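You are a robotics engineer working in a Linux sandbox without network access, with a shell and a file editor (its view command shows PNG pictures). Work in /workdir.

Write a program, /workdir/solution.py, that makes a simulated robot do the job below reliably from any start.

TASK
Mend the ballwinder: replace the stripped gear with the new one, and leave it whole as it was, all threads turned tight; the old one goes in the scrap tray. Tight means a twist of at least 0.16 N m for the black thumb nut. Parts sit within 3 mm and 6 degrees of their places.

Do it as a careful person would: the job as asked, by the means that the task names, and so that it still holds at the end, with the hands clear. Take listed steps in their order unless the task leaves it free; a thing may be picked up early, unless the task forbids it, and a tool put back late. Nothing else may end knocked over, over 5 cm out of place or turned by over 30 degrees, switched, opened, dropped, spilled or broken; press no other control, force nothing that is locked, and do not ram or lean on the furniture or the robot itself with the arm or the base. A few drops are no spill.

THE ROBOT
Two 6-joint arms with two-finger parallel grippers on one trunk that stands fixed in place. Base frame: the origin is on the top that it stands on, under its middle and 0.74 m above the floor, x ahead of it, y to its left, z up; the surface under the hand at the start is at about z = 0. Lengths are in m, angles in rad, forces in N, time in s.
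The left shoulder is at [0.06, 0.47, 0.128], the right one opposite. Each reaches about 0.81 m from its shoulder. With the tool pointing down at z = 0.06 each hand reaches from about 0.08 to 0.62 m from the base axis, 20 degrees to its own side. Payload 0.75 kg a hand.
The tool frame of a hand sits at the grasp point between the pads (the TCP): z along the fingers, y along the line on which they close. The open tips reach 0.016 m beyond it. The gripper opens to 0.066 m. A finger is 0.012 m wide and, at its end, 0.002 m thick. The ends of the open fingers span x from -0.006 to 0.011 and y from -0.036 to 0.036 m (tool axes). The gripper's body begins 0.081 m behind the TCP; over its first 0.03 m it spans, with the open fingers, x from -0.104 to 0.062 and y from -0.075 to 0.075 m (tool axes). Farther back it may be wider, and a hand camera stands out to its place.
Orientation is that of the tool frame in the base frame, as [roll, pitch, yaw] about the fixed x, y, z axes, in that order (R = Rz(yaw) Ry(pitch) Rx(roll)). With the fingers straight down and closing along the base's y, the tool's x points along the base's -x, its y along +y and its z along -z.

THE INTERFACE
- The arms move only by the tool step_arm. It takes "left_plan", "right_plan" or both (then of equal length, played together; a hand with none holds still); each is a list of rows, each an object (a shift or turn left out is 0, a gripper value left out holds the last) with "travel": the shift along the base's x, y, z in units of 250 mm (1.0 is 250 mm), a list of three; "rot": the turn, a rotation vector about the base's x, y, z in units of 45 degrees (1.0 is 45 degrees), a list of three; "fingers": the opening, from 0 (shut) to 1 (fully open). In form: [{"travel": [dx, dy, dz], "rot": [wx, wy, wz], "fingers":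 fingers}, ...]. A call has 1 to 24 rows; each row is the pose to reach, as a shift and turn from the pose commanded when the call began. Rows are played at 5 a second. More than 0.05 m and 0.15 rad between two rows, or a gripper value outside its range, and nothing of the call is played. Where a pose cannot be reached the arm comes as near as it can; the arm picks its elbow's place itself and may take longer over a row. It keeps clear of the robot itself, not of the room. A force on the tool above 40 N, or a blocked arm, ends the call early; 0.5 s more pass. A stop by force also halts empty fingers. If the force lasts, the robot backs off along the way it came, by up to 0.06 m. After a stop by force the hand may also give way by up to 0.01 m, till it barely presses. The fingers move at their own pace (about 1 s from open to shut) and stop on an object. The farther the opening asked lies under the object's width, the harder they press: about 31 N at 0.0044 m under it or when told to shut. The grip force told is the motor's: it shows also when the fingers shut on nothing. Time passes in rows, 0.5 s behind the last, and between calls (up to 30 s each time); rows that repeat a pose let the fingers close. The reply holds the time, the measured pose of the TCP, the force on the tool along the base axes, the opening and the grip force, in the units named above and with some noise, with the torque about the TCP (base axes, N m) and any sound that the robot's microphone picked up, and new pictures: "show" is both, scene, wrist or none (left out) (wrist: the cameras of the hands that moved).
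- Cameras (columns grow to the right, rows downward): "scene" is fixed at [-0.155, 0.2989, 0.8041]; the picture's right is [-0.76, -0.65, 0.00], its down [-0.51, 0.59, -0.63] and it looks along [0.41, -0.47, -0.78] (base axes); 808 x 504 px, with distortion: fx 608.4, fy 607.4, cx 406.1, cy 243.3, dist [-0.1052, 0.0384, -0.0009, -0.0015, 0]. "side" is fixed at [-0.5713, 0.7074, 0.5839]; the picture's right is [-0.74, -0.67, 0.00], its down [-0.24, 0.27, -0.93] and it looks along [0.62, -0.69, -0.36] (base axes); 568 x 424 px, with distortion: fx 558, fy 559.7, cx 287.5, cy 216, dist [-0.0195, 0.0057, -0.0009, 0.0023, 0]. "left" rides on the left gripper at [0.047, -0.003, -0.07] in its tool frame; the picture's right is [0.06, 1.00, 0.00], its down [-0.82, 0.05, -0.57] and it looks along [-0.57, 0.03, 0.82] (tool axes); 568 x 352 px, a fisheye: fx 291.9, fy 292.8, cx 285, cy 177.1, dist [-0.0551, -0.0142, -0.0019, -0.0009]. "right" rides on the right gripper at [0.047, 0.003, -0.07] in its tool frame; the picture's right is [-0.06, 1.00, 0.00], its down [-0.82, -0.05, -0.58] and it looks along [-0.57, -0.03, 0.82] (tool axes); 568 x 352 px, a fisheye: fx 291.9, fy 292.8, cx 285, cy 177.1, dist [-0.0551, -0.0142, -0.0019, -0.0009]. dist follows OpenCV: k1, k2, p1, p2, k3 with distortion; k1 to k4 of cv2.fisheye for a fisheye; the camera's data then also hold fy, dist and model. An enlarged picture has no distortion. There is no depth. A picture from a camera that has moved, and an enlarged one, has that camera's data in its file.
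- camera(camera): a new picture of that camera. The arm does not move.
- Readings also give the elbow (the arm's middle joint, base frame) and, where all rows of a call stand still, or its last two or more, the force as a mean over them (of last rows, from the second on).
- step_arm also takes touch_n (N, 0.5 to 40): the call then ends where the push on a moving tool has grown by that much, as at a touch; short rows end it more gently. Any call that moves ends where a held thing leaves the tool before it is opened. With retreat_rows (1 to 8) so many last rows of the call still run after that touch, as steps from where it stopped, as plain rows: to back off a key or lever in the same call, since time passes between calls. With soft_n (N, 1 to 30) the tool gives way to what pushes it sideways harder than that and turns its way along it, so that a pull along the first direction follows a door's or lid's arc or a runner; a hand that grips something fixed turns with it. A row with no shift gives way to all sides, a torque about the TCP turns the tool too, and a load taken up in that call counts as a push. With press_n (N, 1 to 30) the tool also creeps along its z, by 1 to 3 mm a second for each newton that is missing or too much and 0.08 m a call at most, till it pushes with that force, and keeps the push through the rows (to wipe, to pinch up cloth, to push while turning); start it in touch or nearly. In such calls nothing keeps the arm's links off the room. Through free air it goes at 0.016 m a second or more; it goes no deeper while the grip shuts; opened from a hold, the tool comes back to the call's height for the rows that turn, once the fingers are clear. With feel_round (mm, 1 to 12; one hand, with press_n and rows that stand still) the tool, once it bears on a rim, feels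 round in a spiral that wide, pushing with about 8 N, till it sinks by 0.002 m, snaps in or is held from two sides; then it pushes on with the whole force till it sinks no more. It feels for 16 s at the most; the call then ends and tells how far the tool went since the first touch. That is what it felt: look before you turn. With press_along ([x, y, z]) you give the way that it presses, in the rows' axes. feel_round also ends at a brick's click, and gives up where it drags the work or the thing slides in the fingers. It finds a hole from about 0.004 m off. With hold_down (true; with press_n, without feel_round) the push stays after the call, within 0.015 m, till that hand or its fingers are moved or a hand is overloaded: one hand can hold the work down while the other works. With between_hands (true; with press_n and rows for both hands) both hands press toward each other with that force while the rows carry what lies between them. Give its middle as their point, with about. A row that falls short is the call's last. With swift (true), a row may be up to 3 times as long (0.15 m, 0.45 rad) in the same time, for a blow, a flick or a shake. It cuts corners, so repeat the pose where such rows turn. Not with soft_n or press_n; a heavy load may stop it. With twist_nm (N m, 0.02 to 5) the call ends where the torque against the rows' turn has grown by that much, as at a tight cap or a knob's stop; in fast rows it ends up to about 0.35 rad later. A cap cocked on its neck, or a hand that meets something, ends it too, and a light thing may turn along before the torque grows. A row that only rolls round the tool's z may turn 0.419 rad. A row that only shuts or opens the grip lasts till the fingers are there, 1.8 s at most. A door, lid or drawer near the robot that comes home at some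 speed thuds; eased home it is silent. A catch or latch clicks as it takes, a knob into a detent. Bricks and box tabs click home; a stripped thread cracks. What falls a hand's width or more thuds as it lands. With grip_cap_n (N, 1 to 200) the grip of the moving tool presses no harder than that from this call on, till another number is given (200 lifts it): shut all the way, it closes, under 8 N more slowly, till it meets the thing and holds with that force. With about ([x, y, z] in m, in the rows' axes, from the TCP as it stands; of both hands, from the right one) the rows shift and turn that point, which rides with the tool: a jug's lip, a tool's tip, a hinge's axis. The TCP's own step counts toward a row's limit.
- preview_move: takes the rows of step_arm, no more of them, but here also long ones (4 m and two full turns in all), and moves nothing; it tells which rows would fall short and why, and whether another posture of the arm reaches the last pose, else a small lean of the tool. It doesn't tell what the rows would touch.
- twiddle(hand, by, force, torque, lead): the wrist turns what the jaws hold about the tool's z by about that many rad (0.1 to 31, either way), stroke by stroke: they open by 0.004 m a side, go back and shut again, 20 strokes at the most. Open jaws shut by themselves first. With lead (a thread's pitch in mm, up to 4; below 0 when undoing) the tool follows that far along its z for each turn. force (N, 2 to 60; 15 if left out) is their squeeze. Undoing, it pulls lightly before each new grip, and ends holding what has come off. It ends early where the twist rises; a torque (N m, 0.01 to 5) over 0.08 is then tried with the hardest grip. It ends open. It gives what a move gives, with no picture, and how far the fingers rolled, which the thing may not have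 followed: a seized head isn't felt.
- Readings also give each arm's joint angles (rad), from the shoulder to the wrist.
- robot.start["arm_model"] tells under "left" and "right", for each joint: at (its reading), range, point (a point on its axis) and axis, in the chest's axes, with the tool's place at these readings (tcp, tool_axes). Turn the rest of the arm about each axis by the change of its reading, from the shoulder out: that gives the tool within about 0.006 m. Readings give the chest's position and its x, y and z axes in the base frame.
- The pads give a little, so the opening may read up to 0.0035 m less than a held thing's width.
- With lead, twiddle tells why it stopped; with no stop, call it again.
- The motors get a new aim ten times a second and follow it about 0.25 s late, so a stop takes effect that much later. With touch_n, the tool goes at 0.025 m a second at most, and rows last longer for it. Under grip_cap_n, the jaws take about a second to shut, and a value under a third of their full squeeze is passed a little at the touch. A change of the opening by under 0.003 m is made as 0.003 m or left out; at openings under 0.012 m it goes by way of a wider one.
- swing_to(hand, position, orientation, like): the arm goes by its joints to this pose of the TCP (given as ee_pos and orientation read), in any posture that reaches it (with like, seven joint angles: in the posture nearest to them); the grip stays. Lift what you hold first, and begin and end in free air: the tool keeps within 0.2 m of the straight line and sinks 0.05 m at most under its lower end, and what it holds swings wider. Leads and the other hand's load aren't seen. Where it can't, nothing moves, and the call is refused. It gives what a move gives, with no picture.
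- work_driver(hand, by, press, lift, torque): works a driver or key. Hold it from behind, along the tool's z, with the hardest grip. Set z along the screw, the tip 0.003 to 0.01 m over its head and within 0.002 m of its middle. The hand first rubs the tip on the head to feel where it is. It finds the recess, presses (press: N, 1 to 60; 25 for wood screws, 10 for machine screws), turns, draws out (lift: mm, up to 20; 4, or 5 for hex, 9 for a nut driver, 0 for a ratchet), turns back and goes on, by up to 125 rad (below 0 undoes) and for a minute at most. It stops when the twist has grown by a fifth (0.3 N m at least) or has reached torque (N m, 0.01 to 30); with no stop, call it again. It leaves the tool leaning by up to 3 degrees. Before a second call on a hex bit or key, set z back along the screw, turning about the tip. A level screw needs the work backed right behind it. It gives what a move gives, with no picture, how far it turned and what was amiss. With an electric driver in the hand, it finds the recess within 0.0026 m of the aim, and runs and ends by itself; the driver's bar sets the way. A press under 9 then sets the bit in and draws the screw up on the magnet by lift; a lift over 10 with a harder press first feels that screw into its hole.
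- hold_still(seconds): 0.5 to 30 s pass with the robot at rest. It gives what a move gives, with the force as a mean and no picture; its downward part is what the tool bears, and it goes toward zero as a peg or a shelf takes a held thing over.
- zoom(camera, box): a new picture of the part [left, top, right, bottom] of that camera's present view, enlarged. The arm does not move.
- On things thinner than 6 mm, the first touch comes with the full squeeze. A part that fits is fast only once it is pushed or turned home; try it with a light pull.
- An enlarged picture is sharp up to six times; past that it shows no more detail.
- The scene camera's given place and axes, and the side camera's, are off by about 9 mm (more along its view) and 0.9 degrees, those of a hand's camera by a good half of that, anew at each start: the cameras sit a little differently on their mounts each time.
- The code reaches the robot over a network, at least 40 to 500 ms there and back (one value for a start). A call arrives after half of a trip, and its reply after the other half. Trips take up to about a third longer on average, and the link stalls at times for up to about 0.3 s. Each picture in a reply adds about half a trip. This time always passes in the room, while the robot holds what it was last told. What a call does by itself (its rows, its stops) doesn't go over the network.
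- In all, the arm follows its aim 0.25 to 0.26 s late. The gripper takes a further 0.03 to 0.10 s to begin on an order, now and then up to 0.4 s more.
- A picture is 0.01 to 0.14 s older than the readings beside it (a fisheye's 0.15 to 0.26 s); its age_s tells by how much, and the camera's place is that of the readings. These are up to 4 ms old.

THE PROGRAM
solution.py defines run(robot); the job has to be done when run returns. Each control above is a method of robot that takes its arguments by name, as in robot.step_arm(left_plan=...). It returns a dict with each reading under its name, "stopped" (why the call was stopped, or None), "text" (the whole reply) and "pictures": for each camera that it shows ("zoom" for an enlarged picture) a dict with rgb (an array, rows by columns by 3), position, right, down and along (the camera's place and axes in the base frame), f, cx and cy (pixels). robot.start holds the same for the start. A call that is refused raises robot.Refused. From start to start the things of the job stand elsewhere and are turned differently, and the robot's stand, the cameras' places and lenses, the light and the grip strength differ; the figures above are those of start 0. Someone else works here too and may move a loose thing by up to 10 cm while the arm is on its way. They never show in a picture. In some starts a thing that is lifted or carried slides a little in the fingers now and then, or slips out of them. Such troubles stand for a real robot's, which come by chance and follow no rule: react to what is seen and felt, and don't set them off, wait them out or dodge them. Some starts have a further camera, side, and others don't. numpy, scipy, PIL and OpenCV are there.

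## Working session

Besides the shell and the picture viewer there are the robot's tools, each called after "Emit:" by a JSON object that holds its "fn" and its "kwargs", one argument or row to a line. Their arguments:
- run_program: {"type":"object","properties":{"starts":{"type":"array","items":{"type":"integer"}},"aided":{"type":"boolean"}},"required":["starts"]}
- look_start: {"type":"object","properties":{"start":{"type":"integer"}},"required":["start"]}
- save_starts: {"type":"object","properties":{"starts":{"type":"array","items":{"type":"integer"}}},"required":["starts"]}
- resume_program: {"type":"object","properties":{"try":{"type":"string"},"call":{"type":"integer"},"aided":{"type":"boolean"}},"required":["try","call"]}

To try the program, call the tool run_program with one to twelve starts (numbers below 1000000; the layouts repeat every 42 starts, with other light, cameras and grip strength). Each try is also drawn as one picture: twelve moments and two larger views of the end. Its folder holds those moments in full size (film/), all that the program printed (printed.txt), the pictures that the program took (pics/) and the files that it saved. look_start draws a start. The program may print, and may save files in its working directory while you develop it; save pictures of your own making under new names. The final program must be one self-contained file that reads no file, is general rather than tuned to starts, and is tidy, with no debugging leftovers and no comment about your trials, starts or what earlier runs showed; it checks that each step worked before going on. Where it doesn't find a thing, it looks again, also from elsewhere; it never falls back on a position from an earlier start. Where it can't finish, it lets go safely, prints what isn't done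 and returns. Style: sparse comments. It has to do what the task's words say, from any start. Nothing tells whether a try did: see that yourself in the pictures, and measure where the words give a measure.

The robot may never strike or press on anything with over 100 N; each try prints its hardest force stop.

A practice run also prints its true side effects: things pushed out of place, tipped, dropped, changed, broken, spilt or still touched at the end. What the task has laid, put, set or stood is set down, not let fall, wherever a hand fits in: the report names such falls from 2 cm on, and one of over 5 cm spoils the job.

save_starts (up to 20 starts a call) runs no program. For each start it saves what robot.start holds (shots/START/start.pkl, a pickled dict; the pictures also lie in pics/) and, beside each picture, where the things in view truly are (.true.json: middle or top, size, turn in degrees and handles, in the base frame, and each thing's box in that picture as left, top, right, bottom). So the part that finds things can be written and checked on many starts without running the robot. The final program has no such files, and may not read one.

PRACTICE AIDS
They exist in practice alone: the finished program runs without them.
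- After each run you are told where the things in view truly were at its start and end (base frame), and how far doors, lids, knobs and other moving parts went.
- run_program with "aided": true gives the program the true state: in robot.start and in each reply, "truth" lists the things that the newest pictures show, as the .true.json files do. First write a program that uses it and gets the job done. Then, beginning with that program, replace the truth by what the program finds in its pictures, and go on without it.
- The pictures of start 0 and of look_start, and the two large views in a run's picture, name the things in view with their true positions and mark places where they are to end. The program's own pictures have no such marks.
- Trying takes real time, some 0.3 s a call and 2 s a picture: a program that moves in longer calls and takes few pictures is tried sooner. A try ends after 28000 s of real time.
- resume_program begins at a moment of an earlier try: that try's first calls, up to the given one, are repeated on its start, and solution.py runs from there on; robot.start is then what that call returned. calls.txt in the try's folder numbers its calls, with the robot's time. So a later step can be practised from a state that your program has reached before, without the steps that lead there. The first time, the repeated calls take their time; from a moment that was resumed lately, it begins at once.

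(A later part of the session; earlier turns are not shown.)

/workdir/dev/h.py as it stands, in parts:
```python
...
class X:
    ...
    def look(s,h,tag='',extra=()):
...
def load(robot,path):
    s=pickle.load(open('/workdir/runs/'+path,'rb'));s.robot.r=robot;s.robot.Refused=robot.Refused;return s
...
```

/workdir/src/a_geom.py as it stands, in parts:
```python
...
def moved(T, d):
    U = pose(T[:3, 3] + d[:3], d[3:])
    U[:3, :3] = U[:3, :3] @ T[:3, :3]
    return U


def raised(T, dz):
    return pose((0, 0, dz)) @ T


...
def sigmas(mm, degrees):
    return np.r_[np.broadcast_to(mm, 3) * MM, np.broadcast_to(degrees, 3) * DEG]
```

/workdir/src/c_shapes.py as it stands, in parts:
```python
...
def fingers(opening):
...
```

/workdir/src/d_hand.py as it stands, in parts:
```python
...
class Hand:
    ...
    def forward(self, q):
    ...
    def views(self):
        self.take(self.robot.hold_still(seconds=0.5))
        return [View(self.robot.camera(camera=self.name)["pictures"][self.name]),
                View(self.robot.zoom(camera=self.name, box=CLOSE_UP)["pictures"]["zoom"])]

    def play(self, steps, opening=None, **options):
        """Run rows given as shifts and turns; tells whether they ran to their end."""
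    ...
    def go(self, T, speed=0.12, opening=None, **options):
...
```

View /workdir/start0/pics/000_scene.png

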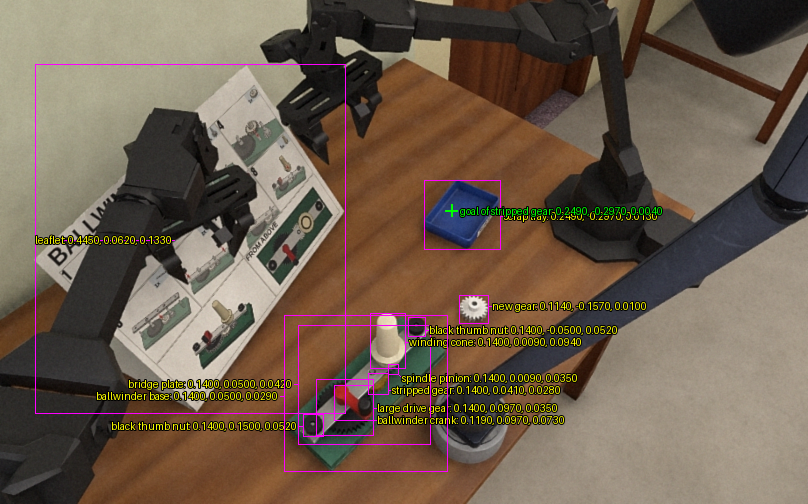

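```bash
cd /workdir && cat dev/draw.py dev/ov.py dev/mont.py dev/clear.py && cat shots/0/pics/000_scene.true.json | head -c 3500; ls runs/015_start0 runs/015_start0/pics | head -40
```

```text
import sys; sys.path.insert(0,'/workdir/src')
from b_view import *
def draw(view,items,screens=(),s=2,col=(0,255,255),im=None,text=None):
    if im is None: im=cv2.resize((255*(view.rgb[:,:,::-1]/255)**.8).astype(np.uint8),None,fx=s,fy=s,interpolation=cv2.INTER_CUBIC)
    for i,(sh,T) in enumerate(items):
        P,D=visible_edges(sh,T,[*screens,*[(a,b,0) for a,b in items[:i]+items[i+1:]]])
        for u in view.project(apply(T,P)):
            cv2.circle(im,tuple(int(v) for v in np.round(((u+.5)*s-.5))),1 if s>2 else 0,col,-1)
    if text: cv2.putText(im,text,(3,14),0,.5,(0,255,255),1)
    return im
def mont(ims,cols,out):
    H=max(i.shape[0] for i in ims);W=max(i.shape[1] for i in ims);M=np.zeros((-(-len(ims)//cols)*H,cols*W,3),np.uint8)
    for k,im in enumerate(ims): M[k//cols*H:k//cols*H+im.shape[0],k%cols*W:k%cols*W+im.shape[1]]=im
    cv2.imwrite(out,M)
def bundle(obs,build,d,dsig,reaches=(4,3,2,2,2),tone='tone',least=.35):
    """obs: list of dict(views,x,sigma,layout(x,shapes),screens); build(d,o)->shapes. Schur fit of dims d."""
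    d=np.array(d,float);d0=d.copy()
    for reach in reaches:
        S=np.diag(np.array(dsig,float)**-2.*np.ones(len(d)));b=S@(d0-d);keep=[];cache={};res=[]
        for o in obs:
            rows=[];x=o['x']
            for v in o['views']:
                k=getattr(v,'key',None)
                if k not in cache: cache[k]=[build(d+e,k) for e in np.r_[np.zeros((1,len(d))),np.eye(len(d))*1e-4]]
                shs=cache[k];items=o['layout'](x,shs[0]);nud=[o['layout'](x+e,shs[0]) for e in np.eye(len(x))*1e-5]
                for i,(sh,T) in enumerate(items):
                    eye=inv(T)[:3,3];PA,DA=sh.edges(eye);seen=~sh.hides(eye,PA,-.15*MM)
                    for sc,Q,g in [*o.get('screens',[]),*[(a,c,0) for a,c in items[:i]+items[i+1:]]]:
                        Q=inv(Q);seen&=~sc.hides(Q[:3,3],apply(Q@T,PA),g)
                    uv,n=edge_pixels(v,T,PA,DA);m=seen&v.shows(uv)
                    if not m.any(): continue
                    uv,n=uv[m],n[m]
                    J=[((v.project(apply(e[i][1],PA[m]))-uv)*n).sum(1)*1e5 for e in nud]
                    for s2 in shs[1:]:
                        a,T2=o['layout'](x,s2)[i];P2=a.edges(eye)[0]
                        J.append(((v.project(apply(T2,P2[m]))-uv)*n).sum(1)*1e4 if len(P2)==len(PA) else np.zeros(m.sum()))
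                    rows.append(np.c_[np.transpose(J),np.transpose(find_edges(v,tone,uv,n,reach,least))])
            R=np.vstack(rows);Jx,Jd,off,w=R[:,:len(x)],R[:,len(x):-2],R[:,-2],R[:,-1];res.append(off[w>0])
            w=.25*w/(1+(off/max(reach/2,1))**2)**2;pr=np.diag(np.array(o['sigma'])**-2.)
            A=Jx.T@(Jx*w[:,None])+pr;B=Jx.T@(Jd*w[:,None]);g=Jx.T@(w*off)+pr@(o.get('centre',x)-x);Ai=np.linalg.inv(A)
            S+=Jd.T@(Jd*w[:,None])-B.T@Ai@B;b+=Jd.T@(w*off)-B.T@Ai@g;keep.append((Ai,B,g))
        dd=np.linalg.solve(S,b);d+=dd
        for o,(Ai,B,g) in zip(obs,keep): o['x']=o['x']+Ai@(g-B@dd)
    print('median res',np.median(abs(np.concatenate(res))))
    return d,np.sqrt(np.diag(np.linalg.inv(S)))
import sys; sys.path.insert(0,'/workdir/dev')
from h import *
def mk(t):
    rgb,f,c,d=t
    return View(dict(rgb=rgb,f=f[0],fy=f[1],cx=c[0],cy=c[1],dist=d,model='fisheye' if d is not None and len(d)==4 else None,position=(0,0,0),right=(1,0,0),down=(0,1,0),along=(0,0,1)))
if __name__=='__main__':
    log=pickle.load(open(f'/workdir/runs/{sys.argv[1]}/log.pkl','rb'));W=flat(.14,.05,0,-np.pi/2);sh=xshapes();ims=[]
    for l in log:
        if str(l['n']) in sys.argv[2:]:
            ims.append(draw(mk(l['V'][0]),[(sh[k],inv(l['pose']@l['mount'])@l['W']) for k in l['parts']],[(fingers(l['opening']),inv(l['mount']),.0015)],s=1.5,text=str(l['n'])))
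    mont(ims,2,'/workdir/dev/a.png')
import sys,cv2,numpy as np,os
# usage: mont.py out cols height files...
out,cols,H=sys.argv[1],int(sys.argv[2]),int(sys.argv[3]); ims=[]
for f in sys.argv[4:]:
    im=cv2.imread(f)
    if im is None: print('missing',f); continue
    s=H/im.shape[0]; im=cv2.resize(im,None,fx=s,fy=s,interpolation=cv2.INTER_AREA if s<1 else cv2.INTER_CUBIC)
    cv2.putText(im,os.path.basename(f)[:-4],(3,14),0,.5,(0,255,255),1); ims.append(im)
W=max(i.shape[1] for i in ims); rows=(len(ims)+cols-1)//cols
M=np.zeros((rows*H,cols*W,3),np.uint8)
for k,im in enumerate(ims): M[k//cols*H:k//cols*H+im.shape[0],k%cols*W:k%cols*W+im.shape[1]]=im[:H]
cv2.imwrite(out,M)
import sys; sys.path.insert(0,'/workdir/dev')
from h import *
from scipy.spatial import cKDTree
import itertools
def hullpts(c,step=7):
    c=np.array(c,float);P=[]
    for t in ConvexHull(c).simplices:
        a,b,d=c[t];n=int(max(norm(b-a),norm(d-a),norm(d-b))/step)+1
        P+=[a+(b-a)*i/n+(d-a)*j/n for i in range(n+1) for j in range(n+1-i)]
    P=np.array(P);return P[np.unique((P/4).round(),axis=0,return_index=True)[1]]
bx=lambda *a:list(itertools.product(a[:2],a[2:4],a[4:]))
def solids(op):
    return [c/MM for c,_ in fingers(op*MM).solids]+[bx(-28,28,-op/2-33,op/2+33,-81,-54),bx(-24,24,-75,75,-106,-81)+bx(-33,33,-20,20,-106,-81),bx(-36,22,-25,25,-170,-106),bx(-28,28,-28,28,-225,-170),
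      [(x,y,z) for y in(-22,22) for x,z in((-63,-113),(-102,-95),(-114,-121),(-75,-140))],[(x,y,z) for y in(-14,14) for x,z in((-35,-108),(-35,-130),(-75,-142),(-65,-125))],bx(40,62,-13,13,-90,-68)]
def cloud(op): return np.vstack([hullpts(c) for c in solids(op)])*MM
def tool(p,hd,lean,dirn,px=3): # body leans toward dirn
    return pose(np.array(p)*MM,np.array([-np.sin(dirn*DEG),np.cos(dirn*DEG),0])*lean*DEG)@down((0,0,0),hd*DEG)@pose((-px*MM,0,-.016))
if __name__=='__main__':
    import json
    s=pickle.load(open('/workdir/runs/009_start0/state_44.pkl','rb'))
    j=json.load(open('/workdir/runs/009_start0/pics/050_zoom.json'));j['rgb']=cv2.imread('/workdir/runs/009_start0/pics/050_zoom.png')[:,:,::-1];v=View(j)
    sh=xshapes();lay=lambda x:[(a,inv(moved(v.stated,x))@s.W) for a in sh.values()];sg=sigmas(8,.9)
    x=seek(v,lay,np.zeros(6),sg);x,C,q=fit([v],lay,x,sg,centre=np.zeros(6));print(fg(x),q)
    im=draw(v,lay(x),s=2)
    for h in s.H.values():
        for c in solids(h.opening/MM):
            uv=v.project(apply(inv(moved(v.stated,x))@h.pose,np.array(c)*MM))*2;cv2.polylines(im,[cv2.convexHull(uv.astype(np.int32))],True,(0,255,0),1)
    for z in np.arange(0,.4,.02):
        for xx in (0,-.48*max(z-.08,0)): cv2.circle(im,tuple((2*v.project(apply(inv(moved(v.stated,x)),(xx,0,z)))).astype(int).tolist()),3,(0,0,255),-1)
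    cv2.imwrite('/workdir/dev/a.png',im)
{"time_s": 0.0, "things": [{"name": "large drive gear", "centre": [0.14, 0.097, 0.035], "size": [0.071, 0.071, 0.056], "yaw": -90.0, "tilt": 0, "foot_top_z": [0.007, 0.063], "box": [316, 379, 373, 435]}, {"name": "spindle pinion", "centre": [0.14, 0.009, 0.035], "size": [0.023, 0.023, 0.056], "yaw": -90.0, "tilt": 0, "foot_top_z": [0.007, 0.063], "box": [388, 364, 398, 374]}, {"name": "new gear", "centre": [0.114, -0.157, 0.01], "size": [0.039, 0.039, 0.02], "yaw": -24.0, "tilt": 0, "foot_top_z": [0.0, 0.02], "box": [459, 295, 488, 323]}, {"name": "bridge plate", "centre": [0.14, 0.05, 0.042], "size": [0.228, 0.028, 0.006], "yaw": -90.0, "tilt": 0, "foot_top_z": [0.039, 0.045], "box": [298, 325, 430, 444]}, {"name": "black thumb nut", "centre": [0.14, 0.15, 0.052], "size": [0.025, 0.025, 0.015], "yaw": -90.0, "tilt": 0, "foot_top_z": [0.045, 0.06], "box": [303, 414, 323, 436]}, {"name": "black thumb nut", "centre": [0.14, -0.05, 0.052], "size": [0.025, 0.025, 0.015], "yaw": -90.0, "tilt": 0, "foot_top_z": [0.045, 0.06], "box": [408, 317, 425, 336]}, {"name": "ballwinder crank", "centre": [0.119, 0.097, 0.073], "size": [0.02, 0.062, 0.048], "yaw": -90.0, "tilt": 0, "foot_top_z": [0.049, 0.097], "box": [334, 385, 373, 420]}, {"name": "winding cone", "centre": [0.14, 0.009, 0.094], "size": [0.048, 0.048, 0.09], "yaw": -90.0, "tilt": 0, "foot_top_z": [0.049, 0.139], "box": [370, 313, 405, 368]}, {"name": "stripped gear", "centre": [0.14, 0.041, 0.028], "size": [0.039, 0.039, 0.02], "yaw": -90.0, "tilt": 0, "foot_top_z": [0.018, 0.038], "box": [368, 373, 388, 394]}, {"name": "scrap tray", "top": [0.249, -0.297, 0.004], "size": [0.114, 0.084], "yaw": -79.0}, {"name": "leaflet", "centre": [0.445, 0.062, 0.133], "size": [0.42, 0.193, 0.265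], "yaw": -74.0, "tilt": 0, "foot_top_z": [0.0, 0.265], "box": [35, 64, 345, 413]}, {"name": "ballwinder base", "centre": [0.14, 0.05, 0.029], "size": [0.236, 0.092, 0.057], "yaw": -90.0, "tilt": 0, "foot_top_z": [0.0, 0.057], "box": [284, 315, 447, 471]}, {"name": "scrap tray", "centre": [0.249, -0.297, 0.013], "size": [0.12, 0.09, 0.025], "yaw": -79.0, "tilt": 0, "foot_top_z": [0.0, 0.025], "box": [424, 180, 500, 249]}]}runs/015_start0:
D.pkl
calls.txt
film
film.png
log.pkl
pics
printed.txt
solution.py
state_136.pkl
state_216.pkl

runs/015_start0/pics:
137_zoom.json
137_zoom.png
143_right.json
143_right.png
144_zoom.json
144_zoom.png
151_right.json
151_right.png
152_zoom.json
152_zoom.png
162_right.json
162_right.png
163_zoom.json
163_zoom.png
165_right.json
165_right.png
166_zoom.json
166_zoom.png
175_right.json
175_right.png
176_zoom.json
176_zoom.png
193_right.json
193_right.png
194_zoom.json
194_zoom.png
213_right.json
```

```bash
cd /workdir && ls runs/004_start0/pics runs/005_start0/pics runs/005_start8/pics | tr '\n' ' '; cat runs/004_start0/solution.py | head -30
```

```text
runs/004_start0/pics: 000_left.json 000_left.png 000_right.json 000_right.png 000_scene.json 000_scene.png 000_side.json 000_side.png 001_zoom.json 001_zoom.png 004_zoom.json 004_zoom.png 005_zoom.json 005_zoom.png 006_right.json 006_right.png 008_zoom.json 008_zoom.png 009_zoom.json 009_zoom.png 010_zoom.json 010_zoom.png 011_right.json 011_right.png 012_right.json 012_right.png 013_right.json 013_right.png 013_scene.json 013_scene.png 014_right.json 014_right.png 015_right.json 015_right.png 017_left.json 017_left.png 019_left.json 019_left.png 019_scene.json 019_scene.png 020_zoom.json 020_zoom.png 021_left.json 021_left.png 021_scene.json 021_scene.png 022_zoom.json 022_zoom.png  runs/005_start0/pics: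 000_left.json 000_left.png 000_right.json 000_right.png 000_scene.json 000_scene.png 000_side.json 000_side.png 006_right.json 006_right.png 008_right.json 008_right.png 011_right.json 011_right.png 012_zoom.json 012_zoom.png 014_right.json 014_right.png 015_zoom.json 015_zoom.png 017_right.json 017_right.png 018_zoom.json 018_zoom.png 021_right.json 021_right.png 024_right.json 024_right.png 026_right.json 026_right.png 029_right.json 029_right.png 031_right.json 031_right.png 033_right.json 033_right.png 036_right.json 036_right.png 038_right.json 038_right.png 040_right.json 040_right.png 043_right.json 043_right.png 045_right.json 045_right.png 047_right.json 047_right.png 049_right.json 049_right.png 052_right.json 052_right.png 054_right.json 054_right.png 056_right.json 056_right.png 057_zoom.json 057_zoom.png 064_right.json 064_right.png 070_right.json 070_right.png 077_right.json 077_right.png 084_right.json 084_right.png 091_right.json 091_right.png 097_right.json 097_right.png 104_right.json 104_right.png 111_right.json 111_right.png 117_right.json 117_right.png 124_right.json 124_right.png 131_right.json 131_right.png 138_right.json 138_right.png 143_left.json 143_left.png 145_left.json 145_left.png 147_left.json 147_left.png 148_zoom.json 148_zoom.png 151_left.json 151_left.png 152_zoom.json 152_zoom.png 154_left.json 154_left.png 155_zoom.json 155_zoom.png 157_left.json 157_left.png 161_left.json 161_left.png 163_left.json 163_left.png 165_left.json 165_left.png 167_left.json 167_left.png 170_left.json 170_left.png 172_left.json 172_left.png 174_left.json 174_left.png 177_left.json 177_left.png 179_left.json 179_left.png 181_left.json 181_left.png 183_left.json 183_left.png 185_left.json 185_left.png 188_left.json 188_left.png 190_left.json 190_left.png 192_left.json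 192_left.png 193_zoom.json 193_zoom.png 199_left.json 199_left.png 206_left.json 206_left.png 213_left.json 213_left.png 219_left.json 219_left.png 226_left.json 226_left.png 232_left.json 232_left.png 239_left.json 239_left.png 245_left.json 245_left.png 251_left.json 251_left.png 258_left.json 258_left.png 264_left.json 264_left.png 271_left.json 271_left.png 273_left.json 273_left.png  runs/005_start8/pics: 000_left.json 000_left.png 000_right.json 000_right.png 000_scene.json 000_scene.png 000_side.json 000_side.png 006_right.json 006_right.png 009_right.json 009_right.png 011_right.json 011_right.png 012_zoom.json 012_zoom.png 014_right.json 014_right.png 015_zoom.json 015_zoom.png 018_right.json 018_right.png 019_zoom.json 019_zoom.png 022_right.json 022_right.png 025_right.json 025_right.png 028_right.json 028_right.png 030_right.json 030_right.png 032_right.json 032_right.png 035_right.json 035_right.png 037_right.json 037_right.png 039_right.json 039_right.png 042_right.json 042_right.png 044_right.json 044_right.png 046_right.json 046_right.png 049_right.json 049_right.png 051_right.json 051_right.png 053_right.json 053_right.png 056_right.json 056_right.png 058_right.json 058_right.png 059_zoom.json 059_zoom.png 066_right.json 066_right.png 073_right.json 073_right.png 080_right.json 080_right.png 087_right.json 087_right.png 094_right.json 094_right.png 101_right.json 101_right.png 108_right.json 108_right.png 115_right.json 115_right.png 122_right.json 122_right.png 129_right.json 129_right.png 136_right.json 136_right.png 142_right.json 142_right.png 147_left.json 147_left.png 149_left.json 149_left.png 152_left.json 152_left.png 153_zoom.json 153_zoom.png 155_left.json 155_left.png 156_zoom.json 156_zoom.png 158_left.json 158_left.png 159_zoom.json 159_zoom.png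 162_left.json 162_left.png 165_left.json 165_left.png 167_left.json 167_left.png 170_left.json 170_left.png 172_left.json 172_left.png 174_left.json 174_left.png 176_left.json 176_left.png 179_left.json 179_left.png 181_left.json 181_left.png 183_left.json 183_left.png 185_left.json 185_left.png 188_left.json 188_left.png 190_left.json 190_left.png 192_left.json 192_left.png 194_left.json 194_left.png 196_left.json 196_left.png 197_zoom.json 197_zoom.png 204_left.json 204_left.png 211_left.json 211_left.png 217_left.json 217_left.png 224_left.json 224_left.png 230_left.json 230_left.png 237_left.json 237_left.png 243_left.json 243_left.png 250_left.json 250_left.png 256_left.json 256_left.png 263_left.json 263_left.png 269_left.json 269_left.png 275_left.json 275_left.png 278_left.json 278_left.png import numpy as np, pickle, time
from scipy.spatial.transform import Rotation as Rot
def run(robot):
    st={'r':robot.start}
    def pose(h): 
        r=st['r']; return np.array(r[h+'_ee_pos']),Rot.from_euler('xyz',r[h+'_orientation'])
    cmd={h:pose(h) for h in ('left','right')}
    def down(yaw,tilt=0): return Rot.from_euler('z',yaw,degrees=True)*Rot.from_euler('y',180+tilt,degrees=True)
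    def go(h,p,R,show='none',f=None):
        p0,R0=cmd[h]; d=np.array(p)-p0; w=(R*R0.inv()).as_rotvec()
        n=int(max(np.linalg.norm(d)/.03,np.linalg.norm(w)/.14))+1
        rows=[dict(travel=list(d*k/n/.25),rot=list(w*k/n/(np.pi/4))) for k in range(1,n+1)]
        if f is not None: 
            for r in rows: r['fingers']=f
        r=robot.step_arm(**{h+'_plan':rows},show=show); st['r']=r; cmd[h]=(np.array(p),R)
        print(h,p,'\n',r['text'])
        return r
    r=robot.zoom(camera='scene',box=[270,290,470,480]); print(r['text'],{k:v for k,v in r['pictures']['zoom'].items() if k!='rgb'},r['pictures']['zoom']['rgb'].shape)
    go('left',[.25,.30,.25],down(0))
    go('right',[.25,-.25,.25],down(0))
    robot.zoom(camera='scene',box=[30,60,350,420])
    robot.zoom(camera='side',box=[170,230,320,350])
    go('right',[.22,.02,.26],down(0,-25),'wrist')
    for b in ([150,0,420,170],[150,90,420,260],[200,170,370,340]):
        r=robot.zoom(camera='right',box=b); print(r['text'],{k:v for k,v in r['pictures']['zoom'].items() if k!='rgb'},r['pictures']['zoom']['rgb'].shape)
    go('right',[.2,-.05,.20],down(0),'wrist')
    go('right',[.14,-.05,.18],down(90),'wrist')
    go('right',[.14,-.05,.10],down(90),'both')
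    go('right',[.14,-.05,.10],down(90),'wrist',f=.4)
    go('right',[.14,-.05,.10],down(90),'wrist',f=0)
```

View /workdir/runs/004_start0/pics/004_zoom.png

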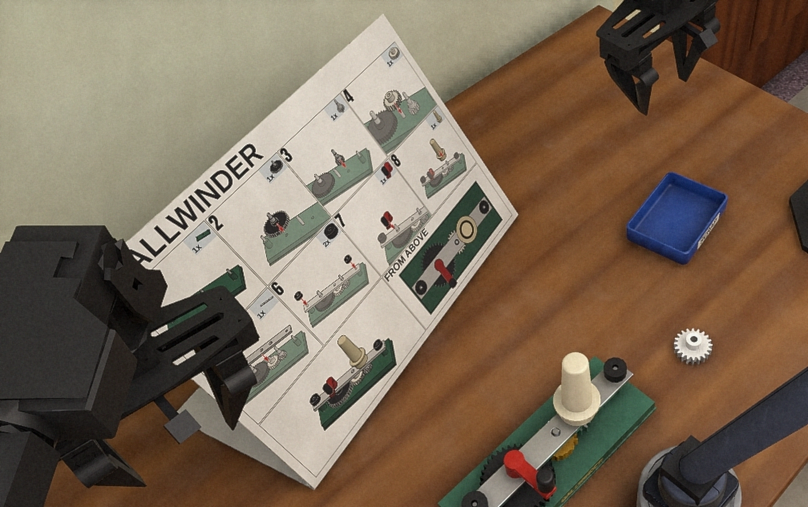

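View /workdir/runs/004_start0/pics/001_zoom.png

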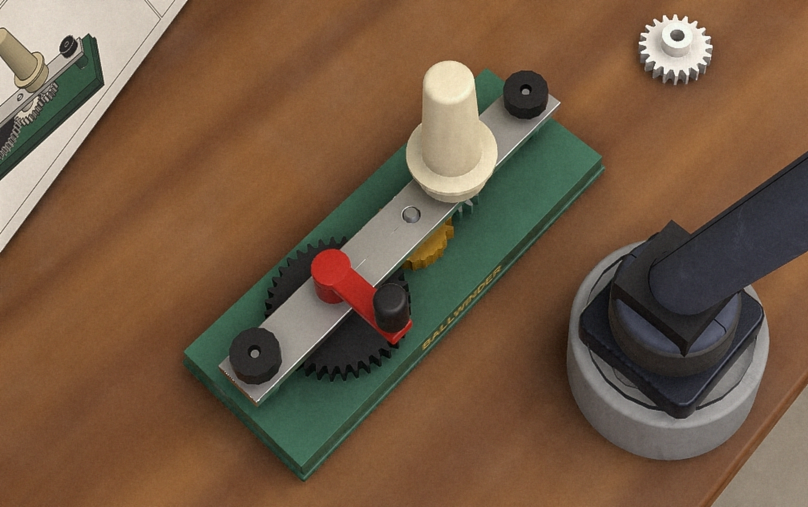

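```bash
cd /workdir && python3 -c "
import pickle,numpy as np
np.set_printoptions(precision=1,suppress=True,linewidth=150)
D=pickle.load(open('runs/015_start0/D.pkl','rb'))
for c,m,q in D[:28]: print(c*1e3,m*1e3)
"
cat > solution.py <<'E'
import sys; sys.path.insert(0,'/workdir/dev')
from h import *
def run(robot):
    s=load(robot,'015_start0/state_136.pkl');L,R=s.H['left'],s.H['right']
    R.go(raised(R.pose,.02));R.go(raised(R.pose,-.01));D=[]
    def dq(j,a,n=1):
        q=R.q.copy();d=np.zeros(6);d[j]=a*1e-3;aim=R.q+R.slack;R.play([gap(R.forward(aim)[0],R.forward(aim+d)[0])]*n);D.append((d,R.q-q))
    for j in (3,4,0,1,2):
        for a in [2]*6+[-2]*10+[2]*4: dq(j,a*(2 if j in(1,2) else 1))
    for i in range(8): dq(5,0)
    for i in range(8): dq(5,.01)
    pickle.dump(D,open('D.pkl','wb'))
E
```

```text
[ 0.3  1.5  4.9 -0.1 -5.2  0.5] [ 0.3  2.9  3.7  0.5 -8.7  0.8]
[ 0.1  1.   5.6 -0.2 -5.   0.2] [ 0.4 -0.5  9.7 -0.2 -7.2 -0.8]
[-0.1  3.2  2.3 -0.2 -4.3  0.3] [ 0.7  1.   6.4  0.1 -7.4  0.3]
[-0.5  4.1  0.9 -0.2 -3.8  0. ] [ 0.8  6.3 -0.2 -5.4  0.1  2.9]
[ 0.1  4.1  0.9  0.7 -4.9  0.2] [-0.   3.6  1.3  0.4 -6.9  1.5]
[ 0.1  3.2  2.3  0.6 -5.  -0.2] [-0.3  4.9 -1.   0.3 -4.8 -0.6]
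[ 0.2  1.7  4.5  0.5 -5.6 -0. ] [ 1.   3.1  2.  -0.1 -4.2  0.9]
[-0.3  1.6  4.8  0.6 -5.9 -0.5] [-0.9  1.4  5.8  3.  -4.9  1.7]
[-0.2  2.8  2.9  0.  -5.7 -1. ] [-0.6 -1.1  5.7  0.5 -6.5 -3. ]
[ 0.   3.8  1.4 -0.1 -4.8 -0.2] [-1.   5.9  2.  -0.2 -5.9 -1.1]
[ 0.5  3.3  2.1 -0.1 -5.5  0.3] [-0.   0.2 -0.   0.  -0.1 -4. ]
[ 0.5  3.3  2.2 -0.1 -5.6  1.1] [-0.  0. -0. -0.  0.  0.]
[ 0.3  0.3  6.7 -0.4 -6.2 -0.5] [-0.7 -0.6  9.1  0.3 -9.5 -1.2]
[ 0.6  1.8  4.4 -0.5 -5.3 -0.1] [-0.2  0.8  5.6 -0.9 -6.5 -0.1]
[ 0.9  2.5  3.3 -0.3 -4.9  0.2] [-0.1  0.7  6.4 -0.2 -5.2 -0.2]
[ 0.9  3.8  1.3 -0.3 -4.6  0.3] [ 0.7 -0.4  1.7 -1.1 -7.6  1.8]
[ 3.7 -1.8  9.9  0.2 -6.4  6.1] [ 0.   0.1 11.8  1.5 -6.5 -1.8]
[ 3.5  1.3  5.2 -0.1 -5.8  6.3] [ 5.6  0.2  2.3  0.2 -3.7  5.4]
[ 0.7  1.5  5.  -0.1 -5.4  3.5] [-0.6 -0.3  3.1  0.3 -5.   5.1]
[ 0.9  1.7  4.6 -0.1 -4.8  2.6] [ 0.4  0.1  5.6  0.1 -5.7  0.2]
[ 0.7  2.7  3.1 -0.2 -4.3  2.5] [ 0.8 -0.2  3.5 -2.1 -3.7  1.5]
[ 0.5  3.3  2.1  0.3 -3.8  2.2] [-0.5  0.4  6.   0.5 -8.3 -1. ]
[ 0.7  4.   1.   0.1 -3.1  2.6] [ 0.7  0.   1.8 -2.3 -2.5 11.6]
[ 0.6  4.3  0.7  0.7 -2.7  0.3] [ 2.8  0.   1.8 -0.  -1.9  2.7]
[-0.8  4.6  0.2  0.7 -2.5 -1.1] [0. 0. 0. 0. 0. 0.]
[-0.8  4.6  0.2  0.7 -2.5 -1.1] [-0.2  1.4  2.2 -0.7 -5.7 -0.1]
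[ 0.5 -0.1  7.2 -0.1 -5.5  0.6] [-0.6  1.8 -0.5  1.1 -8.2 -0.4]
[ 0.6 -1.9 10.  -0.4 -5.   0.8] [ 0.2 -2.3  8.1 -0.2 -3.9  1.1]
```

Emit:
{"fn": "resume_program", "kwargs": {
  "try": "015_start0",
  "call": 136,
  "aided": true
}}

```text
start 0: the program ran to its end; ended at 273 s after 118 calls; force stops 0; side effects: wool nut is still touched; picture: runs/016_start0/film.png
truly, at the start (base frame, m): large drive gear middle [0.14, 0.097, 0.035], turned -90.0 degrees; spindle pinion middle [0.14, 0.009, 0.035], turned -90.0 degrees; new gear middle [0.114, -0.157, 0.01], turned -24.0 degrees; bridge plate middle [0.14, 0.05, 0.042], turned -90.0 degrees; black thumb nut middle [0.14, 0.15, 0.052], turned -90.0 degrees; black thumb nut middle [0.14, -0.05, 0.052], turned -90.0 degrees; ballwinder crank middle [0.119, 0.097, 0.073], turned -90.0 degrees; winding cone middle [0.14, 0.009, 0.094], turned -90.0 degrees; stripped gear middle [0.14, 0.041, 0.028], turned -90.0 degrees; scrap tray top [0.249, -0.297, 0.004], turned -79.0 degrees; leaflet middle [0.445, 0.062, 0.133], turned -74.0 degrees; ballwinder base middle [0.14, 0.05, 0.029], turned -90.0 degrees; scrap tray middle [0.249, -0.297, 0.013], turned -79.0 degrees
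truly, at the end (base frame, m): large drive gear middle [0.139, 0.097, 0.035], turned -91.0 degrees; spindle pinion middle [0.138, 0.009, 0.035], turned -93.0 degrees; new gear middle [0.114, -0.157, 0.01], turned -24.0 degrees; bridge plate middle [0.139, 0.05, 0.042], turned -91.0 degrees; black thumb nut middle [0.14, 0.15, 0.052], turned -91.0 degrees; black thumb nut middle [0.139, -0.048, 0.089], turned -156.0 degrees; ballwinder crank middle [0.118, 0.098, 0.073], turned -91.0 degrees; winding cone middle [0.219, -0.147, 0.045], turned -90.0 degrees; stripped gear middle [0.139, 0.041, 0.028], turned -91.0 degrees; scrap tray top [0.249, -0.297, 0.004], turned -79.0 degrees; ballwinder base middle [0.139, 0.05, 0.029], turned -91.0 degrees; scrap tray middle [0.249, -0.297, 0.013], turned -79.0 degrees; leaflet middle [0.445, 0.062, 0.133], turned -74.0 degrees
```

```bash
cd /workdir && python3 -c "
import pickle,numpy as np
np.set_printoptions(precision=1,suppress=True,linewidth=170)
D=pickle.load(open('runs/016_start0/D.pkl','rb'))
C=np.array([c for c,m in D])*1e3;M=np.array([m for c,m in D])*1e3
for k,j in enumerate((3,4,0,1,2)):
    print(j,np.cumsum(M[20*k:20*k+20,j]),'others sd',np.cumsum(M[20*k:20*k+20],0).std(0))
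print(M[100:108].std(0)); print(np.cumsum(M[108:],0).T)
"; tail -3 runs/016_start0/calls.txt | cut -c1-200
```

```text
3 [ 0.   0.   0.   0.  11.2 11.2 11.2 11.2  7.4  7.4  7.4 -0.  -1.1 -1.1 -1.1 -5.9 -5.9 -5.9 -5.9 -5.9] others sd [0.2 0.5 3.  6.3 1.7 0.9]
4 [ 0.   0.  11.1 11.1 11.1 11.1 11.1 11.1  8.   8.1 -4.5  1.4 -0.4 -0.9 -1.7 -8.3 -8.3 -8.  -8.3 -3.9] others sd [0.4 0.6 2.8 1.4 7.4 1. ]
0 [-0.5  3.7  3.8  3.8  6.   8.5  8.9  8.8  7.2  5.6  4.1  2.6  2.  -3.  -4.  -6.7 -7.1 -7.1 -7.1 -5.5] others sd [5.7 0.9 2.  0.3 2.5 3.2]
1 [ 0.8  0.3  7.9 12.6 13.6 13.7 18.9 19.2 19.  18.6 18.7 18.8 18.4 16.4 14.  10.8  8.5  8.1  8.5  8.3] others sd [0.5 5.8 2.7 1.1 3.4 1.2]
2 [  1.4   4.    4.2   9.2  17.   17.1  19.8  18.5  19.9  13.8  14.5   9.3   1.8   1.8  -2.5 -11.2 -10.9  -9.5  -8.9  -2.5] others sd [ 0.4  0.4 10.4  1.1  2.8  1.2]
[0.1 0.2 0.3 0.1 0.2 0.1]
[[0. 0. 0. 0. 0. 0. 0. 0.]
 [0. 0. 0. 0. 0. 0. 0. 0.]
 [0. 0. 0. 0. 0. 0. 0. 0.]
 [0. 0. 0. 0. 0. 0. 0. 0.]
 [0. 0. 0. 0. 0. 0. 0. 0.]
 [0. 0. 0. 0. 0. 0. 0. 0.]]
252 271.6 s step_arm
253 272.4 s step_arm
254 273.2 s step_arm
```

```bash
cd /workdir && python3 -c "
import sys; sys.path.insert(0,'/workdir/dev')
from h import *
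np.set_printoptions(precision=1,suppress=True,linewidth=170)
s=pickle.load(open('runs/015_start0/state_136.pkl','rb'));R=s.H['right'];J=R.forward(R.q)[1]
D=pickle.load(open('runs/016_start0/D.pkl','rb'))
C=np.cumsum([c for c,m in D],0)*1e3;M=np.cumsum([m for c,m in D],0)*1e3
for i in range(42): print((J@C[i]),(J@M[i]),M[i])
"
```

```text
[-0.4  0.1  0.   0.3  1.8 -0.7] [-0.   0.1 -0.5 -0.  -0.  -0. ] [ 0.   0.8  0.5  0.  -1.3 -0. ]
[-0.7  0.1  0.   0.7  3.7 -1.4] [-0.   0.2 -0.5 -0.  -0.  -0. ] [ 0.1  1.1  0.   0.  -1.2  0. ]
[-1.1  0.2  0.   1.   5.5 -2.1] [-0.   0.2 -0.5 -0.  -0.  -0. ] [ 0.1  1.1  0.   0.  -1.2  0. ]
[-1.5  0.3  0.1  1.4  7.4 -2.8] [-0.   0.2 -0.5 -0.  -0.  -0. ] [ 0.1  1.1  0.   0.  -1.2  0. ]
[-1.8  0.4  0.1  1.7  9.2 -3.5] [-2.   1.2 -0.4  4.3  9.7 -1. ] [ 0.2  1.5 -0.5 11.2 -3.4 -2.8]
[-2.2  0.4  0.1  2.1 11.1 -4.2] [-2.   1.2 -0.4  4.3  9.7 -1. ] [ 0.2  1.5 -0.5 11.2 -3.4 -2.8]
[-1.8  0.4  0.1  1.7  9.2 -3.5] [-2.   1.2 -0.4  4.3  9.7 -1. ] [ 0.2  1.5 -0.5 11.2 -3.4 -2.8]
[-1.5  0.3  0.1  1.4  7.4 -2.8] [-2.   1.2 -0.4  4.3  9.7 -1. ] [ 0.2  1.5 -0.5 11.2 -3.4 -2.8]
[-1.1  0.2  0.   1.   5.5 -2.1] [-1.7 -0.3 -1.9  0.2  6.9 -1. ] [ 0.6  1.1  5.2  7.4 -5.3 -1.2]
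[-0.7  0.1  0.   0.7  3.7 -1.4] [-1.7 -0.3 -1.9  0.2  6.9 -1. ] [ 0.6  1.1  5.2  7.4 -5.3 -1.2]
[-0.4  0.1  0.   0.3  1.8 -0.7] [-1.7 -0.3 -1.9  0.2  6.9 -1. ] [ 0.6  1.1  5.2  7.4 -5.3 -1.2]
[0. 0. 0. 0. 0. 0.] [-0.4 -0.7 -1.9 -1.   0.   2. ] [ 0.7  0.6  5.8 -0.  -5.3 -1.5]
[ 0.4 -0.1 -0.  -0.3 -1.8  0.7] [-0.1 -0.8 -2.2 -1.  -1.   2. ] [ 0.4  0.7  6.7 -1.1 -6.5 -1.5]
[ 0.7 -0.1 -0.  -0.7 -3.7  1.4] [-0.1 -0.8 -2.2 -1.  -1.   2. ] [ 0.4  0.7  6.7 -1.1 -6.5 -1.5]
[ 1.1 -0.2 -0.  -1.  -5.5  2.1] [-0.1 -0.8 -2.2 -1.  -1.   2. ] [ 0.4  0.7  6.7 -1.1 -6.5 -1.5]
[ 1.5 -0.3 -0.1 -1.4 -7.4  2.8] [ 0.6 -1.3 -2.4 -5.2 -4.8  4. ] [ 0.7  1.8  5.5 -5.9 -3.  -1.4]
[ 1.1 -0.2 -0.  -1.  -5.5  2.1] [ 0.7 -1.3 -2.4 -5.1 -4.8  4. ] [ 0.5  1.9  5.4 -5.9 -3.  -1.6]
[ 0.7 -0.1 -0.  -0.7 -3.7  1.4] [ 0.7 -1.3 -2.4 -5.1 -4.8  4. ] [ 0.5  1.9  5.4 -5.9 -3.  -1.6]
[ 0.4 -0.1 -0.  -0.3 -1.8  0.7] [ 0.6 -1.3 -2.6 -5.2 -4.8  4. ] [ 0.7  2.   5.9 -5.9 -3.6 -1.4]
[0. 0. 0. 0. 0. 0.] [ 0.6 -1.3 -2.6 -5.2 -4.8  4. ] [ 0.7  2.   5.9 -5.9 -3.6 -1.4]
[-0.1 -0.4 -0.  -2.   0.4  0.1] [ 0.6 -1.3 -2.6 -5.2 -4.8  4. ] [ 0.7  2.   5.9 -5.9 -3.6 -1.4]
[-0.2 -0.8 -0.  -3.9  0.8  0.2] [ 0.6 -1.3 -2.6 -5.2 -4.8  4. ] [ 0.7  2.   5.9 -5.9 -3.6 -1.4]
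[-0.2 -1.2 -0.  -5.9  1.2  0.3] [ -0.5  -2.8  -2.7 -15.    0.6   4.1] [ 1.   3.5  3.9 -2.4  7.5 -1.9]
[-0.3 -1.6 -0.  -7.8  1.6  0.3] [ -0.5  -2.8  -2.7 -15.    0.6   4.1] [ 1.   3.5  3.9 -2.4  7.5 -1.9]
[-0.4 -2.  -0.  -9.8  2.   0.4] [ -0.5  -2.8  -2.7 -15.    0.6   4.1] [ 1.   3.5  3.9 -2.4  7.5 -1.9]
[ -0.5  -2.3  -0.1 -11.8   2.4   0.5] [ -0.5  -2.8  -2.7 -15.    0.6   4.1] [ 1.   3.5  3.9 -2.4  7.5 -1.9]
[-0.4 -2.  -0.  -9.8  2.   0.4] [ -0.5  -2.8  -2.7 -15.    0.6   4.1] [ 1.   3.5  3.9 -2.4  7.5 -1.9]
[-0.3 -1.6 -0.  -7.8  1.6  0.3] [ -0.5  -2.8  -2.7 -15.    0.6   4.1] [ 1.   3.5  3.9 -2.4  7.5 -1.9]
[-0.2 -1.2 -0.  -5.9  1.2  0.3] [ -0.4  -2.3  -2.7 -12.    0.4   4.1] [ 0.8  3.3  4.3 -1.9  4.4 -2.5]
[-0.2 -0.8 -0.  -3.9  0.8  0.2] [ -0.2  -2.3  -2.7 -12.    0.4   4.1] [ 0.3  3.4  4.1 -1.9  4.5 -2.9]
[-0.1 -0.4 -0.  -2.   0.4  0.1] [-0.1 -1.2 -4.3 -5.1 -1.8  4. ] [ 1.   4.1  8.9 -2.7 -8.2 -2.4]
[0. 0. 0. 0. 0. 0.] [ -0.4  -2.4  -4.  -10.    0.4   4. ] [ 0.6  3.1  9.1 -1.5 -2.3 -3. ]
[ 0.1  0.4  0.   2.  -0.4 -0.1] [-0.3 -1.9 -4.  -8.   0.3  4. ] [ 0.4  3.5  8.6 -1.1 -4.1 -3.4]
[ 0.2  0.8  0.   3.9 -0.8 -0.2] [-0.4 -2.  -4.1 -8.   0.3  4. ] [ 0.6  3.2  9.4 -1.1 -4.6 -3.2]
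[ 0.2  1.2  0.   5.9 -1.2 -0.3] [-0.3 -1.7 -4.1 -7.   0.2  4. ] [ 0.4  3.6  8.8 -0.9 -5.4 -3.5]
[ 0.3  1.6  0.   7.8 -1.6 -0.3] [ 0.1 -1.  -4.  -1.  -1.   4. ] [ -0.1   2.1  10.8  -0.9 -11.9  -4.3]
[ 0.2  1.2  0.   5.9 -1.2 -0.3] [ 0.1 -1.  -4.  -1.  -1.   4. ] [ -0.1   2.1  10.8  -0.9 -11.9  -4.3]
[ 0.2  0.8  0.   3.9 -0.8 -0.2] [ 0.1 -0.8 -4.  -1.  -1.   4. ] [ -0.1   2.7   9.9  -0.9 -11.6  -4.2]
[ 0.1  0.4  0.   2.  -0.4 -0.1] [ 0.1 -1.  -4.  -1.  -1.   4. ] [ -0.1   2.1  10.8  -0.9 -11.9  -4.3]
[0. 0. 0. 0. 0. 0.] [-0.  -1.4 -4.  -5.1 -1.8  4. ] [ 0.7  3.2  9.1 -2.7 -7.6 -2.7]
[-0.9  0.1  0.   0.   0.   2. ] [-0.2 -1.4 -4.1 -5.   0.2  4. ] [ 0.2  3.4  9.2 -0.6 -7.5 -3.9]
[-1.7  0.3  0.   0.   0.   4. ] [-1.9 -0.9 -4.1 -5.   0.2  4. ] [ 4.3  4.   8.4 -0.7 -7.4  0.2]
```

```bash
cd /workdir && cat > solution.py <<'E'
import sys; sys.path.insert(0,'/workdir/dev')
from h import *
def run(robot):
    s=load(robot,'015_start0/state_136.pkl');L,R=s.H['left'],s.H['right']
    R.go(raised(R.pose,.01));R.go(raised(R.pose,-.02));s.look(R);D=[];T0=R.pose
    def st(d):
        R.play([d]);V=R.views();sc=[(fingers(R.opening),inv(R.mount),1.5*MM),(R.held,inv(R.mount)@R.grip,2*MM)]
        T=R.pose;lay=lambda x:[(a,inv(moved(T,x)@R.mount)@s.W) for a in s.sh.values()]
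        x,C,q=fit(V,lay,np.zeros(6),sigmas(5,2),sc,(6,4,3,2,2))
        D.append((d,R.reading,np.array(R.reply['right_joint angles']),moved(T,x),V[0].stated,np.array(R.reply['right_elbow'])))
    st(np.zeros(6));print({k:v for k,v in R.reply.items() if k.startswith('right')})
    for j in (0,1):
        for a in [.5]*8+[-.5]*10: st(np.eye(6)[j]*a*MM)
    pickle.dump(D,open('D.pkl','wb'))
E
```

```text
(no output)
```

Emit:
{"fn": "resume_program", "kwargs": {
  "try": "015_start0",
  "call": 136,
  "aided": true
}}

```text
start 0: the program ran to its end; ended at 263 s after 153 calls; force stops 0; side effects: wool nut is still touched; picture: runs/017_start0/film.png
truly, at the start (base frame, m): large drive gear middle [0.14, 0.097, 0.035], turned -90.0 degrees; spindle pinion middle [0.14, 0.009, 0.035], turned -90.0 degrees; new gear middle [0.114, -0.157, 0.01], turned -24.0 degrees; bridge plate middle [0.14, 0.05, 0.042], turned -90.0 degrees; black thumb nut middle [0.14, 0.15, 0.052], turned -90.0 degrees; black thumb nut middle [0.14, -0.05, 0.052], turned -90.0 degrees; ballwinder crank middle [0.119, 0.097, 0.073], turned -90.0 degrees; winding cone middle [0.14, 0.009, 0.094], turned -90.0 degrees; stripped gear middle [0.14, 0.041, 0.028], turned -90.0 degrees; scrap tray top [0.249, -0.297, 0.004], turned -79.0 degrees; leaflet middle [0.445, 0.062, 0.133], turned -74.0 degrees; ballwinder base middle [0.14, 0.05, 0.029], turned -90.0 degrees; scrap tray middle [0.249, -0.297, 0.013], turned -79.0 degrees
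truly, at the end (base frame, m): large drive gear middle [0.139, 0.097, 0.035], turned -91.0 degrees; spindle pinion middle [0.138, 0.009, 0.035], turned -93.0 degrees; new gear middle [0.114, -0.157, 0.01], turned -24.0 degrees; bridge plate middle [0.139, 0.05, 0.042], turned -91.0 degrees; black thumb nut middle [0.14, 0.15, 0.052], turned -91.0 degrees; black thumb nut middle [0.138, -0.05, 0.071], turned -156.0 degrees; ballwinder crank middle [0.118, 0.098, 0.073], turned -91.0 degrees; winding cone middle [0.219, -0.147, 0.045], turned -90.0 degrees; stripped gear middle [0.139, 0.041, 0.028], turned -91.0 degrees; scrap tray top [0.249, -0.297, 0.004], turned -79.0 degrees; ballwinder base middle [0.139, 0.05, 0.029], turned -91.0 degrees; scrap tray middle [0.249, -0.297, 0.013], turned -79.0 degrees; leaflet middle [0.445, 0.062, 0.133], turned -74.0 degrees
look 141  [0.1 -0.3 0.1 -0.0 0.1 -0.0] [-0.1 0.2 -0.0] ['0.73']
{'right_ee_pos': [0.1305, -0.0437, 0.0847], 'right_orientation': [3.107, 0.04, -1.602], 'right_force': [-0.3, 0.7, 2.4], 'right_mean force': [-0.15, 0.35, 2.64], 'right_wrist_torque': [-0.16, -0.04, 0.02], 'right_opening': 0.0224, 'right_finger_force': 30.9, 'right_joint angles': [1.388, 0.305, 0.0, 1.648, 0.045, 1.155, -0.169], 'right_elbow': [0.087, -0.3259, 0.396]}
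```

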